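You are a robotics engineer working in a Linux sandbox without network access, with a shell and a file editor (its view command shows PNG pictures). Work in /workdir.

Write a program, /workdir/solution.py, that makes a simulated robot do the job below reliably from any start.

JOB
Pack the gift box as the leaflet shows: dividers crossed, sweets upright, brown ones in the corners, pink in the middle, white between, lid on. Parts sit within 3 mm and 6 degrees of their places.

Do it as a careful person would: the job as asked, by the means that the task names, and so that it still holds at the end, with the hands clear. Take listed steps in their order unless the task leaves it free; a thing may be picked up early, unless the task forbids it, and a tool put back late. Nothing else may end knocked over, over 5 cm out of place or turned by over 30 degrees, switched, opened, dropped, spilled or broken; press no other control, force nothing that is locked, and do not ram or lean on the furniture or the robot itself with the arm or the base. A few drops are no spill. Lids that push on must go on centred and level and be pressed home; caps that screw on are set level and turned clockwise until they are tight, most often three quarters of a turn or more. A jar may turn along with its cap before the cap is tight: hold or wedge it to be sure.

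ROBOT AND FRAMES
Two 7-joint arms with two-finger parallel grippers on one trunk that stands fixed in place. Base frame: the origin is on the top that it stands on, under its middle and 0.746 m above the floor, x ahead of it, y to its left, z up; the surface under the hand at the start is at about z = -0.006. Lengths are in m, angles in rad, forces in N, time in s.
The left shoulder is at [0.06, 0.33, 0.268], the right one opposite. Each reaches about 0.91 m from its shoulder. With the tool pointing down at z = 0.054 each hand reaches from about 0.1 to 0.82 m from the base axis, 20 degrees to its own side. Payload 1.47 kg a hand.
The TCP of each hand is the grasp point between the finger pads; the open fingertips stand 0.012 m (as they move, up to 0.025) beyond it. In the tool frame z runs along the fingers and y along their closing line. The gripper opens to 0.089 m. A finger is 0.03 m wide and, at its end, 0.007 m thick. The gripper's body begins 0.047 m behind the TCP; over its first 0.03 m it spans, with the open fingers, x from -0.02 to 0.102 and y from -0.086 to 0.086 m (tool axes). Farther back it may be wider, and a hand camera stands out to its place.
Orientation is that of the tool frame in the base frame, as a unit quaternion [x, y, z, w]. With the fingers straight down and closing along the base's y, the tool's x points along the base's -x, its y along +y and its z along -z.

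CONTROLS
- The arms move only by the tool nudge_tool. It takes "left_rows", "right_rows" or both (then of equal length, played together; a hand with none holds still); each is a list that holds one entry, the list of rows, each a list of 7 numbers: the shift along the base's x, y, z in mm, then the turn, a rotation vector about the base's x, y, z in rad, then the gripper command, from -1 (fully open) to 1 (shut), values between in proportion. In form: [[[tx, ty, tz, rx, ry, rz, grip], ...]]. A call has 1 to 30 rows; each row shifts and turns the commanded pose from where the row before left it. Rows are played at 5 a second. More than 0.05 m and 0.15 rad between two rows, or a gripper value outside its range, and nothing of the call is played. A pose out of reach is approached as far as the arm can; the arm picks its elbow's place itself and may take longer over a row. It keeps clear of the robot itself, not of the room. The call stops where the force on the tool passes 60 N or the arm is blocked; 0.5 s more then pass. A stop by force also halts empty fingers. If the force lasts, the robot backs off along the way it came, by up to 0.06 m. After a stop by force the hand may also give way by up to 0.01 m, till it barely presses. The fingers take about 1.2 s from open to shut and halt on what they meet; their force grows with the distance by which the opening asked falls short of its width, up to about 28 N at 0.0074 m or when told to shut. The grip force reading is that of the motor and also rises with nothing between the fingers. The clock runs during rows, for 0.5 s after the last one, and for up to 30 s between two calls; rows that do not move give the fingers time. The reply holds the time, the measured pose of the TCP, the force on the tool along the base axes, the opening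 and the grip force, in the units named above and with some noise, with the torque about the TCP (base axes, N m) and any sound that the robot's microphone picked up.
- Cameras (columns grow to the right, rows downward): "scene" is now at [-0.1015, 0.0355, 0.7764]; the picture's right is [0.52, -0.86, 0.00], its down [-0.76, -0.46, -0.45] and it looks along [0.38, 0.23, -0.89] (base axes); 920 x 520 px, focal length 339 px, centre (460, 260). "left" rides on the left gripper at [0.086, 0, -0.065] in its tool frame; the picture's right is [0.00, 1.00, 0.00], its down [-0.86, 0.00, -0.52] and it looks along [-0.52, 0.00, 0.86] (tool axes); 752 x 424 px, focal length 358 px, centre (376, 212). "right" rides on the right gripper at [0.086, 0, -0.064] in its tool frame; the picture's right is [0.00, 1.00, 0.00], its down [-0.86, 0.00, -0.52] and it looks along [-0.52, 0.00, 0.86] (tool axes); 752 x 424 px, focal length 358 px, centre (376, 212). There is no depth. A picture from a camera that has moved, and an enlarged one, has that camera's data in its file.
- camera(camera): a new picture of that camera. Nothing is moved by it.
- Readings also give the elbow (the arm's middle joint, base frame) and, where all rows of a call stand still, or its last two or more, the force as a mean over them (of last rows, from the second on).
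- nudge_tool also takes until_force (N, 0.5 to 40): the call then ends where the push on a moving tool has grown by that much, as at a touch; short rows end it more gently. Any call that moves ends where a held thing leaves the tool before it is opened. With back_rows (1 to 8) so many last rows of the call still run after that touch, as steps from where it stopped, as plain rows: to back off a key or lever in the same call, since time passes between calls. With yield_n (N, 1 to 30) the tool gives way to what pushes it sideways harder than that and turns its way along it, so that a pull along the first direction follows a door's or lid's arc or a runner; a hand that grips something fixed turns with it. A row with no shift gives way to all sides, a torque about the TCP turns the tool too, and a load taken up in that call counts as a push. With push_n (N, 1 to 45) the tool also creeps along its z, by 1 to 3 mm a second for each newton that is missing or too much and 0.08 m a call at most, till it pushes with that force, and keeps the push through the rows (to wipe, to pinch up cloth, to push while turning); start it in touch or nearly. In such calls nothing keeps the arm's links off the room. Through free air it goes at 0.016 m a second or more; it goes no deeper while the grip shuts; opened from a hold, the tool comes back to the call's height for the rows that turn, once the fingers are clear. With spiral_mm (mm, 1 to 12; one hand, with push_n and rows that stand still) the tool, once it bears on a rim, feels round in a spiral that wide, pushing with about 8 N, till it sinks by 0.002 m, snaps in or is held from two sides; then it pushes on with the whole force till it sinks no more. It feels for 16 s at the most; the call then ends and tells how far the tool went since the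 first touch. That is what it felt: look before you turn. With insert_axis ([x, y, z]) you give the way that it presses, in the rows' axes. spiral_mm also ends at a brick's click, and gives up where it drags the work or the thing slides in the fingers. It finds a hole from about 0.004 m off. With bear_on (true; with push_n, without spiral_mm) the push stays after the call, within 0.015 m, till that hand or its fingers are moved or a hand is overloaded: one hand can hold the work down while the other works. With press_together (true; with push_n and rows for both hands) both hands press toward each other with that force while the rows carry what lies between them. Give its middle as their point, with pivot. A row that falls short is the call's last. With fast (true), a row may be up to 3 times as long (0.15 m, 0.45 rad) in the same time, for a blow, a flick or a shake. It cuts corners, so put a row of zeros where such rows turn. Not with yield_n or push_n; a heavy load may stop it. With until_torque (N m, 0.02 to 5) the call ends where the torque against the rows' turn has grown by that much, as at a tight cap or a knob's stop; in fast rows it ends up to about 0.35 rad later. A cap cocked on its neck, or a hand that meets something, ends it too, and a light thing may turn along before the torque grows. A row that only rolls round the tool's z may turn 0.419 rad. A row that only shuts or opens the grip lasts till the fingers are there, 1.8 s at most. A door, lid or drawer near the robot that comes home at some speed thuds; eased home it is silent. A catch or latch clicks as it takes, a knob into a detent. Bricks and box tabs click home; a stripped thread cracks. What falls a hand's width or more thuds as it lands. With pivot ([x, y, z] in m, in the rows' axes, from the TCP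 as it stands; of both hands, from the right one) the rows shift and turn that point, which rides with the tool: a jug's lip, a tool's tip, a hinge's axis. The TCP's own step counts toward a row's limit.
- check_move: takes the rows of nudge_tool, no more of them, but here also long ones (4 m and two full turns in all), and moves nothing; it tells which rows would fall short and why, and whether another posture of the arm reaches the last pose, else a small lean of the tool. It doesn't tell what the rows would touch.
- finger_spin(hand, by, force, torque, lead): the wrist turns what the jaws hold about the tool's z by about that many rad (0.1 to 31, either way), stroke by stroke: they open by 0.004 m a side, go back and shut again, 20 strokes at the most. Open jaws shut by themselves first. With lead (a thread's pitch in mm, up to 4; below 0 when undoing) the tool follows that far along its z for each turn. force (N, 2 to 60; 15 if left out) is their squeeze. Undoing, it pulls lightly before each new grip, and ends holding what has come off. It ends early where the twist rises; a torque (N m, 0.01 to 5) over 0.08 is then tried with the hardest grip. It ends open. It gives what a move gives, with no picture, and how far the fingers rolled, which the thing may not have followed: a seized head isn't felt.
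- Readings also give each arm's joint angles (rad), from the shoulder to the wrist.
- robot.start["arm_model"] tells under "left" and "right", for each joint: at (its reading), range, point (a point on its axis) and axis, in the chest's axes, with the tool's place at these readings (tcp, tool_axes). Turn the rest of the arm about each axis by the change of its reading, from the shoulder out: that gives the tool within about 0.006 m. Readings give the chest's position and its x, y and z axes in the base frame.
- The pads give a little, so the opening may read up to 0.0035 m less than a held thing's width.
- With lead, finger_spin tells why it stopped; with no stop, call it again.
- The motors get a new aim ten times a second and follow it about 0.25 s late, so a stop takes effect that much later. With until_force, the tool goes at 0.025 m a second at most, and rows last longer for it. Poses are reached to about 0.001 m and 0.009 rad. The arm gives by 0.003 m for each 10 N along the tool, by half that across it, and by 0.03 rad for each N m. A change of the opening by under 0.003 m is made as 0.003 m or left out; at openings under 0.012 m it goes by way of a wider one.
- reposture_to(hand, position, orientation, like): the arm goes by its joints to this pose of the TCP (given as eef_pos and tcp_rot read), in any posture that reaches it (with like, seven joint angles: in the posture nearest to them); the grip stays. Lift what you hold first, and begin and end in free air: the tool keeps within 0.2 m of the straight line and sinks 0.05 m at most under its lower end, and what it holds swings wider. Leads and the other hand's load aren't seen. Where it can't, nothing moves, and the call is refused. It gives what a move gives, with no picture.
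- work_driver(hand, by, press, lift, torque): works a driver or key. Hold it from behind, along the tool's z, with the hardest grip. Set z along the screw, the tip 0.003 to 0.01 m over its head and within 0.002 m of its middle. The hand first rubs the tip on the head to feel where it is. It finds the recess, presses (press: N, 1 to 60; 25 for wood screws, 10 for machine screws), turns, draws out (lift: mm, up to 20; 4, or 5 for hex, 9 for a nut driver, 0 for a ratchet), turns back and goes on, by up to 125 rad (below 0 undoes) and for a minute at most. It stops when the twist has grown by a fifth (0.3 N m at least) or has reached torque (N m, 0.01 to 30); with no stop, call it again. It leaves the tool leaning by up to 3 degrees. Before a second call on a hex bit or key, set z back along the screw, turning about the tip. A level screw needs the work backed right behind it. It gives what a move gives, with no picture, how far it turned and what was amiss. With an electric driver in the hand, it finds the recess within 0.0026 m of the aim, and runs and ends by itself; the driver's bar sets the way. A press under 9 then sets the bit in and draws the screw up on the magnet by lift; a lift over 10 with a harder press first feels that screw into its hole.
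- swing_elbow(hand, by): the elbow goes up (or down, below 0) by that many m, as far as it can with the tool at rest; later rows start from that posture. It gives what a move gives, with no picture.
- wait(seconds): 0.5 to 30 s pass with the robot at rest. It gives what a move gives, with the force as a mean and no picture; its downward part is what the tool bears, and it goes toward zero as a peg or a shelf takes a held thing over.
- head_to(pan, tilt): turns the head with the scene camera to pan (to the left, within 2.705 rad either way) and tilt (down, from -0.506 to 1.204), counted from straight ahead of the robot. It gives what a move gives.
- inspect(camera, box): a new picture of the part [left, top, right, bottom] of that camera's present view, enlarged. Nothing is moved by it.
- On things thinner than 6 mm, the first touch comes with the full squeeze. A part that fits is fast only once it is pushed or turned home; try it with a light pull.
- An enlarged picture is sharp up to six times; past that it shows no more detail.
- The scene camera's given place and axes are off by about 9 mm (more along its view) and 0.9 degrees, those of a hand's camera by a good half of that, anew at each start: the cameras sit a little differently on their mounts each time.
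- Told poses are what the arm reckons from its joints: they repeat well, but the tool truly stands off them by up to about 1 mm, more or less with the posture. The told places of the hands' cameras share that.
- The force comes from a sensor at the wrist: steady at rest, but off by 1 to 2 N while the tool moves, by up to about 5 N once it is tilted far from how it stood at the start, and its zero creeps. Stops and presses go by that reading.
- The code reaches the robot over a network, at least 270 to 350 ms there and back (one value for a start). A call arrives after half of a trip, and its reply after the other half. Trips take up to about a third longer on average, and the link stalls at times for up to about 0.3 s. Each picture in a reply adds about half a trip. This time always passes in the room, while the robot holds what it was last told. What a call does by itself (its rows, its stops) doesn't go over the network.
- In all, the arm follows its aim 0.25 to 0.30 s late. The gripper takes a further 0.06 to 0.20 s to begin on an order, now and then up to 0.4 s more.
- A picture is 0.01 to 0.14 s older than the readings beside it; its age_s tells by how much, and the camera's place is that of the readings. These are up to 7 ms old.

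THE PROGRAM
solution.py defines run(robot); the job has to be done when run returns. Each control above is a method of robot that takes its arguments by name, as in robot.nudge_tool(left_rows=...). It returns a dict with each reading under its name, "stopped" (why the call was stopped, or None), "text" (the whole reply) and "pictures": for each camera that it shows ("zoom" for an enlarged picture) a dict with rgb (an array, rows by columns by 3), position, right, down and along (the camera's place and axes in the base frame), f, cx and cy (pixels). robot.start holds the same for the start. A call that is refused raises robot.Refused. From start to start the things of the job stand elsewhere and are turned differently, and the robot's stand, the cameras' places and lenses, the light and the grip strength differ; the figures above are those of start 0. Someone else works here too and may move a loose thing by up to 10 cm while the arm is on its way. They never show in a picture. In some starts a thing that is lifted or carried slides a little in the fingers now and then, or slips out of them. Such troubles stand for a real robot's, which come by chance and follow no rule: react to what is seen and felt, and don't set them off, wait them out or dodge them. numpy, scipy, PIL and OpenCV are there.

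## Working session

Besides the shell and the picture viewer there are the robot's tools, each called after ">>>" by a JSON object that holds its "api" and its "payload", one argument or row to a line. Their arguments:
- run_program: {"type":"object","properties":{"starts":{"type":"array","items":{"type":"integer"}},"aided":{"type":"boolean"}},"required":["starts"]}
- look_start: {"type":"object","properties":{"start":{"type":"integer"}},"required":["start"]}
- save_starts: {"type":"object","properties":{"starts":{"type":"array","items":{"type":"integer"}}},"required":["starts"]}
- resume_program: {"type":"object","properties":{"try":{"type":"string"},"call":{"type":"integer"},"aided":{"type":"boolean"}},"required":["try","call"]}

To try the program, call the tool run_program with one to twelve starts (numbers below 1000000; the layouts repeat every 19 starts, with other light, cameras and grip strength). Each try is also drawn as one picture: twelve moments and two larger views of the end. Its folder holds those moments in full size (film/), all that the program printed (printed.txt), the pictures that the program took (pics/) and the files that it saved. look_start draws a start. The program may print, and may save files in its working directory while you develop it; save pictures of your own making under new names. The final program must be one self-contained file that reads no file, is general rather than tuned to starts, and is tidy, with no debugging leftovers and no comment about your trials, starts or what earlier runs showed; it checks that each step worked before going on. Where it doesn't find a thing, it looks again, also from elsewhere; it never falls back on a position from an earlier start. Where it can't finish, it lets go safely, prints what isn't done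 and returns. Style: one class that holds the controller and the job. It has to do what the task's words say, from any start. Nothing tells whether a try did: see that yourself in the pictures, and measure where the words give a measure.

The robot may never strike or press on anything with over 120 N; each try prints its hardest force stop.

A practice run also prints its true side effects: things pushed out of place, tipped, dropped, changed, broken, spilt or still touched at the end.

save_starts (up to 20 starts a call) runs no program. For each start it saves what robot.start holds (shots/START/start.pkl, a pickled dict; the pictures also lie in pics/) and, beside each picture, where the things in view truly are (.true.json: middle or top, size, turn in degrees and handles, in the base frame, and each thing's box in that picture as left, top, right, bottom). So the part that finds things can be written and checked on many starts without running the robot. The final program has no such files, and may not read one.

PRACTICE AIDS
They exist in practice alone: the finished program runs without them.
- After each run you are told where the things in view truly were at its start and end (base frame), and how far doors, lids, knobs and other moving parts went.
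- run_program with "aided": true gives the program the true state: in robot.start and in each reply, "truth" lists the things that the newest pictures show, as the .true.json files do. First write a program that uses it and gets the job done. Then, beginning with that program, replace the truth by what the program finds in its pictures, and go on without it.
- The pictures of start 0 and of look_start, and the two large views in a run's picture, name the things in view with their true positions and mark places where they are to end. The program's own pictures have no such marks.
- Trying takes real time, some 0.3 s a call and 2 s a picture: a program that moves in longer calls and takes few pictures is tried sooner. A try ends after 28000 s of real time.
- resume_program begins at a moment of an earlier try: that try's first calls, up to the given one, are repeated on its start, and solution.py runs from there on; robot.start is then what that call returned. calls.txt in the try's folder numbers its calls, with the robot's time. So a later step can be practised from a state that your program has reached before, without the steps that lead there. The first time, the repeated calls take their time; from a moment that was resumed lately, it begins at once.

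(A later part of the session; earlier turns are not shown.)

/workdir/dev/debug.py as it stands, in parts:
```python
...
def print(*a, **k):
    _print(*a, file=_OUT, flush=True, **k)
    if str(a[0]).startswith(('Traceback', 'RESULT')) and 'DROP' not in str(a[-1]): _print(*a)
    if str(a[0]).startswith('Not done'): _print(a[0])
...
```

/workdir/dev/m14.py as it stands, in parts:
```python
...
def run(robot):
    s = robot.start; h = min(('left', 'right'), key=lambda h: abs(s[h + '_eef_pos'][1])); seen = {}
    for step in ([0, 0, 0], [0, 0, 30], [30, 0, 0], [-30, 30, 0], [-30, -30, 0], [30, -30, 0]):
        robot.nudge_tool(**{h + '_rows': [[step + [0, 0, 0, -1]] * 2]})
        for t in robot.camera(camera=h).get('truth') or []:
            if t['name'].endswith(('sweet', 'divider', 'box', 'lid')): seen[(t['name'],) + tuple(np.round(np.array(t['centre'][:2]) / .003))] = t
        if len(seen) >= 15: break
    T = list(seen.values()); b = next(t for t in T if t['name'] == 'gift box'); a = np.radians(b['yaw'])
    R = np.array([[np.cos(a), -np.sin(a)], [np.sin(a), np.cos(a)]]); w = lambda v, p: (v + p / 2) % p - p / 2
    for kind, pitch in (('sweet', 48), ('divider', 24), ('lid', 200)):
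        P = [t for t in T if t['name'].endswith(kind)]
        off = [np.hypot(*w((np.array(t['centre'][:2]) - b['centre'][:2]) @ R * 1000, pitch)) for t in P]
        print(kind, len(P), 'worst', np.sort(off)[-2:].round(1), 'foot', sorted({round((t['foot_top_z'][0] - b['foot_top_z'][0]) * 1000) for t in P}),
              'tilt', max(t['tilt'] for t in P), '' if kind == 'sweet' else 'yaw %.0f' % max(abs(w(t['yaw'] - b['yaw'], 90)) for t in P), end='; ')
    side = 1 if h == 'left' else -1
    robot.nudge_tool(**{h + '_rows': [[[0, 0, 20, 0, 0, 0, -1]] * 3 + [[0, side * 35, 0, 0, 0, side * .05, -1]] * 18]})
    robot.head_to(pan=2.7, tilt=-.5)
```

>>> {"api": "resume_program", "payload": {
  "try": "130_start430",
  "call": 625,
  "aided": true
}}

```text
start 430: the program ran to its end; ended at 1161 s after 4 calls; force stops 0; side effects: none; picture: runs/131_start430/film.png
truly, at the start (base frame, m): gift box middle [0.326, 0.062, 0.02], turned 85.0 degrees; gold divider middle [0.253, 0.282, 0.017], turned -101.0 degrees; gold divider middle [0.297, 0.273, 0.017], turned -101.0 degrees; gold divider middle [0.341, 0.265, 0.017], turned -101.0 degrees; gold divider middle [0.385, 0.256, 0.017], turned -101.0 degrees; chocolate sweet middle [0.325, -0.101, 0.019], turned 112.0 degrees; chocolate sweet middle [0.29, -0.155, 0.019], turned 159.0 degrees; chocolate sweet middle [0.256, -0.209, 0.019], turned -154.0 degrees; chocolate sweet middle [0.379, -0.136, 0.019], turned -107.0 degrees; coconut sweet middle [0.344, -0.189, 0.019], turned -60.0 degrees; coconut sweet middle [0.31, -0.243, 0.019], turned -13.0 degrees; coconut sweet middle [0.433, -0.17, 0.019], turned 34.0 degrees; coconut sweet middle [0.398, -0.224, 0.019], turned 81.0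 degrees; strawberry sweet middle [0.363, -0.278, 0.019], turned 128.0 degrees; gift box lid middle [0.37, 0.448, 0.02], turned -91.0 degrees; leaflet middle [0.63, 0.018, 0.132], turned -93.0 degrees
truly, at the end (base frame, m): gift box lid middle [0.284, 0.09, 0.044], turned -96.0 degrees; spiked wheel middle [0.288, -0.917, 0.007], turned -24.0 degrees
sweet 9 worst [2.  2.2] foot [4] tilt 0 ; divider 4 worst [0.5 1. ] foot [4] tilt 180 yaw 0; lid 1 worst [1.4] foot [24] tilt 0 yaw 0;
```

```bash
cd /workdir && sed -i "s/'tilt', max(t\['tilt'\] for t in P)/'tilt', sorted({t['tilt'] for t in P})/" dev/m14.py && cp dev/m14.py solution.py && python - <<'E'
import json,glob
for f in sorted(glob.glob('shots/*/pics/*scene*.true.json'))[:6]:
    T=json.load(open(f)); T=T if isinstance(T,list) else T.get('things',T)
    print(f,[t.get('tilt') for t in T if 'divider' in t['name']])
E
```

```text
shots/0/pics/000_scene.true.json [0, 0, 180, 180]
shots/10/pics/000_scene.true.json [0, 0, 180, 180]
shots/11/pics/000_scene.true.json [0, 0, 180, 180]
shots/12/pics/000_scene.true.json [0, 0, 180, 180]
shots/15/pics/000_scene.true.json [0, 0, 180, 180]
shots/16/pics/000_scene.true.json [0, 0, 180, 180]
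```

>>> {"api": "resume_program", "payload": {
  "try": "130_start424",
  "call": 658,
  "aided": true
}}

```text
start 424: the program ran to its end; ended at 1331 s after 4 calls; force stops 0; side effects: none; picture: runs/132_start424/film.png
truly, at the start (base frame, m): gift box middle [0.271, 0.011, 0.019], turned -106.0 degrees; gold divider middle [0.191, 0.21, 0.016], turned -93.0 degrees; gold divider middle [0.236, 0.208, 0.016], turned -93.0 degrees; gold divider middle [0.281, 0.205, 0.016], turned -93.0 degrees; gold divider middle [0.326, 0.202, 0.016], turned -93.0 degrees; chocolate sweet middle [0.19, -0.175, 0.019], turned 148.0 degrees; chocolate sweet middle [0.194, -0.239, 0.019], turned -165.0 degrees; chocolate sweet middle [0.197, -0.303, 0.019], turned -118.0 degrees; chocolate sweet middle [0.254, -0.172, 0.019], turned -71.0 degrees; coconut sweet middle [0.258, -0.235, 0.019], turned -24.0 degrees; coconut sweet middle [0.261, -0.299, 0.019], turned 23.0 degrees; coconut sweet middle [0.318, -0.168, 0.019], turned 70.0 degrees; coconut sweet middle [0.322, -0.232, 0.019], turned 117.0 degrees; strawberry sweet middle [0.325, -0.296, 0.019], turned 164.0 degrees; gift box lid middle [0.325, 0.459, 0.02], turned -175.0 degrees; leaflet middle [0.553, -0.078, 0.132], turned -83.0 degrees
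truly, at the end (base frame, m): gift box lid middle [0.273, 0.01, 0.044], turned -106.0 degrees; spiked wheel middle [0.345, -0.979, 0.006], turned -18.0 degrees
sweet 9 worst [1.  1.4] foot [4] tilt [0] ; divider 4 worst [1. 1.] foot [4] tilt [0, 180] yaw 1; lid 1 worst [0.] foot [24] tilt [0] yaw 1;
```

>>> {"api": "resume_program", "payload": {
  "try": "130_start425",
  "call": 676,
  "aided": true
}}

```text
start 425: the program ran to its end; ended at 1292 s after 4 calls; force stops 0; side effects: none; picture: runs/133_start425/film.png
truly, at the start (base frame, m): gift box middle [0.276, 0.042, 0.015], turned -93.0 degrees; gold divider middle [0.129, 0.207, 0.012], turned -87.0 degrees; gold divider middle [0.174, 0.21, 0.012], turned -87.0 degrees; gold divider middle [0.219, 0.213, 0.012], turned -87.0 degrees; gold divider middle [0.264, 0.215, 0.012], turned -87.0 degrees; chocolate sweet middle [0.291, -0.117, 0.015], turned 135.0 degrees; chocolate sweet middle [0.281, -0.18, 0.015], turned -178.0 degrees; chocolate sweet middle [0.27, -0.243, 0.015], turned -131.0 degrees; chocolate sweet middle [0.355, -0.128, 0.015], turned -84.0 degrees; coconut sweet middle [0.344, -0.191, 0.015], turned -37.0 degrees; coconut sweet middle [0.333, -0.254, 0.015], turned 10.0 degrees; coconut sweet middle [0.418, -0.138, 0.015], turned 57.0 degrees; coconut sweet middle [0.407, -0.202, 0.015], turned 104.0 degrees; strawberry sweet middle [0.396, -0.265, 0.015], turned 151.0 degrees; gift box lid middle [0.308, 0.442, 0.016], turned 39.0 degrees; leaflet middle [0.578, 0.069, 0.128], turned -83.0 degrees
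truly, at the end (base frame, m): gift box lid middle [0.278, 0.044, 0.04], turned 87.0 degrees; spiked wheel middle [0.382, -0.932, 0.002], turned -16.0 degrees
sweet 9 worst [1.1 1.4] foot [4] tilt [0] ; divider 4 worst [1.1 1.2] foot [4] tilt [0, 180] yaw 0; lid 1 worst [0.] foot [24] tilt [0] yaw 0;
```

>>> {"api": "resume_program", "payload": {
  "try": "130_start426",
  "call": 554,
  "aided": true
}}

```text
start 426: the program ran to its end; ended at 1074 s after 4 calls; force stops 0; side effects: none; picture: runs/134_start426/film.png
truly, at the start (base frame, m): gift box middle [0.31, 0.015, 0.014], turned -123.0 degrees; gold divider middle [0.198, 0.238, 0.011], turned -100.0 degrees; gold divider middle [0.242, 0.23, 0.011], turned -100.0 degrees; gold divider middle [0.286, 0.222, 0.011], turned -100.0 degrees; gold divider middle [0.331, 0.214, 0.011], turned -100.0 degrees; chocolate sweet middle [0.225, -0.159, 0.014], turned 130.0 degrees; chocolate sweet middle [0.209, -0.221, 0.014], turned 177.0 degrees; chocolate sweet middle [0.193, -0.283, 0.014], turned -136.0 degrees; chocolate sweet middle [0.287, -0.176, 0.014], turned -89.0 degrees; coconut sweet middle [0.271, -0.237, 0.014], turned -42.0 degrees; coconut sweet middle [0.255, -0.299, 0.014], turned 5.0 degrees; coconut sweet middle [0.349, -0.192, 0.014], turned 52.0 degrees; coconut sweet middle [0.333, -0.254, 0.014], turned 99.0 degrees; strawberry sweet middle [0.317, -0.316, 0.014], turned 146.0 degrees; gift box lid middle [0.273, 0.494, 0.015], turned 88.0 degrees; leaflet middle [0.528, -0.09, 0.127], turned -94.0 degrees
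truly, at the end (base frame, m): gift box lid middle [0.313, 0.015, 0.039], turned 146.0 degrees; spiked wheel middle [0.139, -0.978, 0.001], turned -27.0 degrees
sweet 9 worst [1.1 1.4] foot [4] tilt [0] ; divider 4 worst [0.4 0.4] foot [4] tilt [0, 180] yaw 0; lid 1 worst [1.] foot [24] tilt [0] yaw 0;
```

>>> {"api": "resume_program", "payload": {
  "try": "130_start427",
  "call": 576,
  "aided": true
}}

```text
start 427: the program ran to its end; ended at 1078 s after 4 calls; force stops 0; side effects: none; picture: runs/135_start427/film.png
truly, at the start (base frame, m): 
truly, at the end (base frame, m): gift box lid middle [0.302, 0.021, 0.038], turned 16.0 degrees; spiked wheel middle [0.309, -0.961, 0.0], turned -23.0 degrees
sweet 9 worst [1.3 1.4] foot [4] tilt [0] ; divider 4 worst [0.6 0.6] foot [4] tilt [0, 180] yaw 0; lid 1 worst [1.] foot [24] tilt [0] yaw 0;
```

>>> {"api": "resume_program", "payload": {
  "try": "130_start428",
  "call": 696,
  "aided": true
}}

```text
start 428: the program ran to its end; ended at 1310 s after 4 calls; force stops 0; side effects: none; picture: runs/136_start428/film.png
truly, at the start (base frame, m): gift box middle [0.35, 0.005, 0.014], turned -83.0 degrees; gold divider middle [0.127, 0.187, 0.011], turned -90.0 degrees; gold divider middle [0.172, 0.187, 0.011], turned -90.0 degrees; gold divider middle [0.217, 0.187, 0.011], turned -90.0 degrees; gold divider middle [0.262, 0.186, 0.011], turned -90.0 degrees; chocolate sweet middle [0.269, -0.158, 0.013], turned 125.0 degrees; chocolate sweet middle [0.248, -0.218, 0.013], turned 172.0 degrees; chocolate sweet middle [0.227, -0.278, 0.013], turned -141.0 degrees; chocolate sweet middle [0.33, -0.179, 0.013], turned -94.0 degrees; coconut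 sweet middle [0.308, -0.239, 0.013], turned -47.0 degrees; coconut sweet middle [0.287, -0.3, 0.013], turned 0.0 degrees; coconut sweet middle [0.39, -0.2, 0.013], turned 47.0 degrees; coconut sweet middle [0.369, -0.261, 0.013], turned 94.0 degrees; strawberry sweet middle [0.347, -0.321, 0.013], turned 141.0 degrees; gift box lid middle [0.261, 0.41, 0.014], turned -179.0 degrees; leaflet middle [0.584, -0.036, 0.126], turned -92.0 degrees
truly, at the end (base frame, m): gift box lid middle [0.35, 0.003, 0.038], turned -173.0 degrees; spiked wheel middle [0.255, -0.975, 0.001], turned -25.0 degrees
sweet 9 worst [1.3 1.4] foot [4] tilt [0] ; divider 4 worst [0.8 0.9] foot [4] tilt [0, 180] yaw 0; lid 1 worst [1.] foot [24] tilt [0] yaw 0;
```

>>> {"api": "resume_program", "payload": {
  "try": "130_start429",
  "call": 512,
  "aided": true
}}

```text
start 429: the program ran to its end; ended at 973 s after 4 calls; force stops 0; side effects: none; picture: runs/137_start429/film.png
truly, at the start (base frame, m): gift box middle [0.401, 0.03, 0.012], turned -92.0 degrees; gold divider middle [0.28, 0.204, 0.009], turned -85.0 degrees; gold divider middle [0.325, 0.208, 0.009], turned -85.0 degrees; gold divider middle [0.369, 0.212, 0.009], turned -85.0 degrees; gold divider middle [0.414, 0.216, 0.009], turned -85.0 degrees; chocolate sweet middle [0.203, -0.156, 0.011], turned 157.0 degrees; chocolate sweet middle [0.216, -0.218, 0.011], turned -156.0 degrees; chocolate sweet middle [0.23, -0.281, 0.011], turned -109.0 degrees; chocolate sweet middle [0.265, -0.142, 0.011], turned -62.0 degrees; coconut sweet middle [0.279, -0.205, 0.011], turned -15.0 degrees; coconut sweet middle [0.292, -0.267, 0.011], turned 32.0 degrees; coconut sweet middle [0.328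, -0.129, 0.011], turned 79.0 degrees; coconut sweet middle [0.341, -0.191, 0.011], turned 126.0 degrees; strawberry sweet middle [0.355, -0.254, 0.011], turned 173.0 degrees; gift box lid middle [0.428, 0.399, 0.012], turned 169.0 degrees; steel sweet tray middle [0.279, -0.205, -0.004], turned -78.0 degrees
truly, at the end (base frame, m): gift box lid middle [0.401, 0.028, 0.036], turned 177.0 degrees; spiked wheel middle [0.398, -0.956, -0.001], turned -19.0 degrees
sweet 9 worst [1.7 2. ] foot [4] tilt [0] ; divider 4 worst [0.3 0.7] foot [4] tilt [0, 180] yaw 0; lid 1 worst [1.4] foot [24] tilt [0] yaw 0;
```

>>> {"api": "resume_program", "payload": {
  "try": "130_start431",
  "call": 627,
  "aided": true
}}

```text
start 431: the program ran to its end; ended at 1224 s after 4 calls; force stops 0; side effects: none; picture: runs/138_start431/film.png
truly, at the start (base frame, m): 
truly, at the end (base frame, m): gift box middle [0.386, -0.034, 0.015], turned 97.0 degrees; chocolate sweet middle [0.44, -0.076, 0.015], turned -76.0 degrees; coconut sweet middle [0.38, 0.013, 0.015], turned 53.0 degrees; coconut sweet middle [0.391, -0.082, 0.015], turned 99.0 degrees
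sweet 9 worst [1.  1.5] foot [4] tilt [0] ; divider 4 worst [0.8 0.9] foot [4] tilt [0, 180] yaw 0; lid 1 worst [1.4] foot [24] tilt [0] yaw 0;
```

>>> {"api": "resume_program", "payload": {
  "try": "130_start432",
  "call": 779,
  "aided": true
}}

```text
start 432: the program ran to its end; ended at 1512 s after 4 calls; force stops 0; side effects: none; picture: runs/139_start432/film.png
truly, at the start (base frame, m): 
truly, at the end (base frame, m): gift box lid middle [0.396, -0.022, 0.037], turned 175.0 degrees; spiked wheel middle [0.24, -0.994, 0.0], turned -27.0 degrees
sweet 9 worst [1.1 1.3] foot [4] tilt [0] ; divider 4 worst [1.  1.1] foot [4] tilt [0, 180] yaw 0; lid 1 worst [1.] foot [24] tilt [0] yaw 1;
```

>>> {"api": "resume_program", "payload": {
  "try": "130_start433",
  "call": 607,
  "aided": true
}}

```text
start 433: the program ran to its end; ended at 1227 s after 4 calls; force stops 0; side effects: none; picture: runs/140_start433/film.png
truly, at the start (base frame, m): gift box middle [0.285, 0.039, 0.012], turned -84.0 degrees; gold divider middle [0.147, 0.204, 0.009], turned -77.0 degrees; gold divider middle [0.191, 0.214, 0.009], turned -77.0 degrees; gold divider middle [0.235, 0.224, 0.009], turned -77.0 degrees; gold divider middle [0.279, 0.234, 0.009], turned -77.0 degrees; chocolate sweet middle [0.239, -0.139, 0.012], turned 132.0 degrees; chocolate sweet middle [0.225, -0.201, 0.012], turned 179.0 degrees; chocolate sweet middle [0.21, -0.263, 0.012], turned -134.0 degrees; chocolate sweet middle [0.301, -0.153, 0.012], turned -87.0 degrees; coconut sweet middle [0.287, -0.216, 0.012], turned -40.0 degrees; coconut sweet middle [0.272, -0.278, 0.012], turned 7.0 degrees; coconut sweet middle [0.364, -0.168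, 0.012], turned 54.0 degrees; coconut sweet middle [0.349, -0.23, 0.012], turned 101.0 degrees; strawberry sweet middle [0.335, -0.292, 0.012], turned 148.0 degrees; gift box lid middle [0.284, 0.431, 0.013], turned 86.0 degrees; leaflet middle [0.559, 0.15, 0.125], turned -75.0 degrees
truly, at the end (base frame, m): gift box lid middle [0.286, 0.04, 0.037], turned 97.0 degrees
sweet 9 worst [1.7 2.2] foot [4] tilt [0] ; divider 4 worst [1. 1.] foot [4] tilt [0, 180] yaw 1; lid 1 worst [0.] foot [24] tilt [0] yaw 1;
```

>>> {"api": "resume_program", "payload": {
  "try": "130_start434",
  "call": 614,
  "aided": true
}}

```text
start 434: the program ran to its end; ended at 1231 s after 4 calls; force stops 0; side effects: none; picture: runs/141_start434/film.png
truly, at the start (base frame, m): gift box middle [0.265, 0.151, 0.012], turned -82.0 degrees; gold divider middle [0.157, 0.318, 0.009], turned -66.0 degrees; gold divider middle [0.198, 0.337, 0.009], turned -66.0 degrees; gold divider middle [0.239, 0.355, 0.009], turned -66.0 degrees; gold divider middle [0.28, 0.374, 0.009], turned -66.0 degrees; chocolate sweet middle [0.218, -0.052, 0.012], turned 122.0 degrees; chocolate sweet middle [0.194, -0.111, 0.012], turned 169.0 degrees; chocolate sweet middle [0.169, -0.17, 0.012], turned -144.0 degrees; chocolate sweet middle [0.277, -0.077, 0.012], turned -97.0 degrees; coconut sweet middle [0.253, -0.136, 0.012], turned -50.0 degrees; coconut sweet middle [0.228, -0.195, 0.012], turned -3.0 degrees; coconut sweet middle [0.336, -0.101, 0.012], turned 44.0 degrees; coconut sweet middle [0.312, -0.16, 0.012], turned 91.0 degrees; strawberry sweet middle [0.287, -0.219, 0.012], turned 138.0 degrees; gift box lid middle [0.143, 0.551, 0.013], turned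 85.0 degrees; leaflet middle [0.508, 0.122, 0.125], turned -83.0 degrees
truly, at the end (base frame, m): gift box lid middle [0.264, 0.151, 0.037], turned 98.0 degrees; spiked wheel middle [0.401, -0.861, -0.001], turned -15.0 degrees
sweet 9 worst [1.5 2.4] foot [4] tilt [0] ; divider 4 worst [0.7 0.8] foot [4] tilt [0, 180] yaw 0; lid 1 worst [1.] foot [24] tilt [0] yaw 0;
```

>>> {"api": "resume_program", "payload": {
  "try": "130_start435",
  "call": 618,
  "aided": true
}}

```text
start 435: the program ran to its end; ended at 1150 s after 4 calls; force stops 0; side effects: none; picture: runs/142_start435/film.png
truly, at the start (base frame, m): gift box middle [0.231, 0.05, 0.013], turned -80.0 degrees; gold divider middle [0.171, 0.214, 0.01], turned -61.0 degrees; gold divider middle [0.21, 0.236, 0.01], turned -61.0 degrees; gold divider middle [0.249, 0.258, 0.01], turned -61.0 degrees; gold divider middle [0.288, 0.28, 0.01], turned -61.0 degrees; chocolate sweet middle [0.237, -0.123, 0.012], turned 130.0 degrees; chocolate sweet middle [0.221, -0.184, 0.012], turned 177.0 degrees; chocolate sweet middle [0.204, -0.246, 0.012], turned -136.0 degrees; chocolate sweet middle [0.299, -0.139, 0.012], turned -89.0 degrees; coconut sweet middle [0.282, -0.201, 0.012], turned -42.0 degrees; coconut sweet middle [0.266, -0.263, 0.012], turned 5.0 degrees; coconut sweet middle [0.361, -0.156, 0.012], turned 52.0 degrees; coconut sweet middle [0.344, -0.218, 0.012], turned 99.0 degrees; strawberry sweet middle [0.328, -0.279, 0.012], turned 146.0 degrees; gift box lid middle [0.384, 0.512, 0.013], turned -8.0 degrees; leaflet middle [0.562, 0.145, 0.125], turned -90.0 degrees
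truly, at the end (base frame, m): gift box lid middle [0.231, 0.05, 0.037], turned 11.0 degrees; spiked wheel middle [0.307, -0.955, 0.0], turned -18.0 degrees
sweet 9 worst [1.6 1.6] foot [4] tilt [0] ; divider 4 worst [0.7 0.8] foot [4] tilt [0, 180] yaw 0; lid 1 worst [1.] foot [24] tilt [0] yaw 0;
```

```bash
cd /workdir && cp dev/clean_130.py solution.py && cmp solution.py runs/130_start435/solution.py && echo restored
```

```text
restored
```

```bash
cd /workdir && cmp solution.py dev/clean_130.py && cmp solution.py runs/130_start435/solution.py && echo identical && python -c "import ast;ast.parse(open('solution.py').read());print('parses')" && wc -l solution.py && grep -n "^class \|^def \|^import \|^from " solution.py && grep -n -i "truth\|open(\|imwrite\|\.save\|pickle" solution.py; ls runs | tail -20
```

```text
identical
parses
1683 solution.py
6:from collections import Counter
7:from functools import cache
8:from itertools import product
9:from types import SimpleNamespace
11:import cv2
12:import numpy as np
13:from numpy.lib.stride_tricks import sliding_window_view
14:from scipy.ndimage import gaussian_filter1d
15:from scipy.optimize import least_squares
16:from scipy.spatial.transform import Rotation
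35:def turned(yaw, pitch=0.0, roll=0.0):
39:def placed(pose, points):
44:def within(pose, points):
49:def pose_of(x=0.0, y=0.0, z=0.0, yaw=0.0, pitch=0.0, roll=0.0):
53:def joined(*poses):
61:def inverse(pose):
65:def raised(pose, by):
69:def wrapped(angle, period=2 * np.pi):
73:def unit(vectors):
77:def apart(a, b):
81:def project(view, points, lens=None):
89:def eye(view):
93:def heading(view):
97:def seen_from(pose, view):
103:def in_sight(view, pixels):
109:def hide_fingers(view, hand, opening):
121:def make_view(picture, lens):
136:def balanced_like(wide, close):
144:def sample(image, pixels):
150:def ramp(value, zero, one):
154:def lightness(rgb):
158:def yellowness(rgb):
162:def navy(rgb):
167:def gold(rgb):
171:def pink(rgb):
176:def brown(rgb):
182:def redness(rgb):
187:def white(rgb):
191:def flecked(rgb):
200:def edge(start, end, outward, count):
206:def seen_edge(start, end, body, viewer, count):
213:def on_four_sides(side_outline, viewer):
218:def box_outline(viewer):
228:def lid_outline(viewer):
238:def divider_outline(viewer):
253:def round_outline(viewer, points_for):
263:def hull_outline(viewer, ball=BALL, rings=((CUP_RIM, RIM_BELOW), (CUP_FOOT, FOOT_BELOW))):
271:def ball_outline(viewer):
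279:def finger_outline(opening):
293:def navy_contrast(slope, inner):
298:def gold_contrast(slope, inner):
302:def black_contrast(slope, inner):
306:def brown_contrast(slope, inner):
310:def white_contrast(slope, inner):
314:def pink_contrast(slope, inner):
328:def match(view, model, pose, reach):
357:def misses(edges, pose, lens=None):
363:def solve(residuals, guess, prior, spread, robust=True):
379:def fit(views, model, prior, spread, reach=6 * MM):
389:def best_fit(view, model, guesses, spread, reach):
393:def support(view, model, pose):
399:def fit_lens(views, box, fingers, opening):
424:def top_view(view, area, z, step):
434:def summits(score, count, radius, least):
445:def scan(view, area, z, colour, template, yaws, count, step=2 * MM):
461:def box_template(x, y):
466:def lid_template(x, y):
471:def divider_template(x, y):
480:def find_square(view, area, table, model):
493:def find_fallen_lid(view, area, table):
503:def slid_to_gold(view, pose):
513:def slid_to_corners(view, pose, reach):
525:def find_dividers(view, area, z, spread):
548:def notch_depth(view, pose):
564:def sweet_kind(view, pose):
577:def find_sweets(view, area, z):
604:def slid_to_brown(view, pose):
631:def sweet_drawings():
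649:def likeness(view, centres):
673:def recognise(views, spot):
691:def sweet_spots(view, area, z):
706:def blot(image, view, pose, half):
712:def covered_votes(views, maps, poses):
725:def most_golden_pose(views, maps, points):
739:def any_dividers(views, area, table, known):
803:def need(condition, trouble):
808:def place_in(cell):
813:def lid_gap(pose):
819:def alike(thing, turns):
824:def nearest_turn(thing, turns, other):
829:def ways_round(thing, turns, grips, places, wide):
835:def crowding(pose, opening, obstacles):
843:class BoxPacker:
1680:def run(robot):
130_start428
130_start429
130_start430
130_start431
130_start432
130_start433
130_start434
130_start435
131_start430
132_start424
133_start425
134_start426
135_start427
136_start428
137_start429
138_start431
139_start432
140_start433
141_start434
142_start435
```

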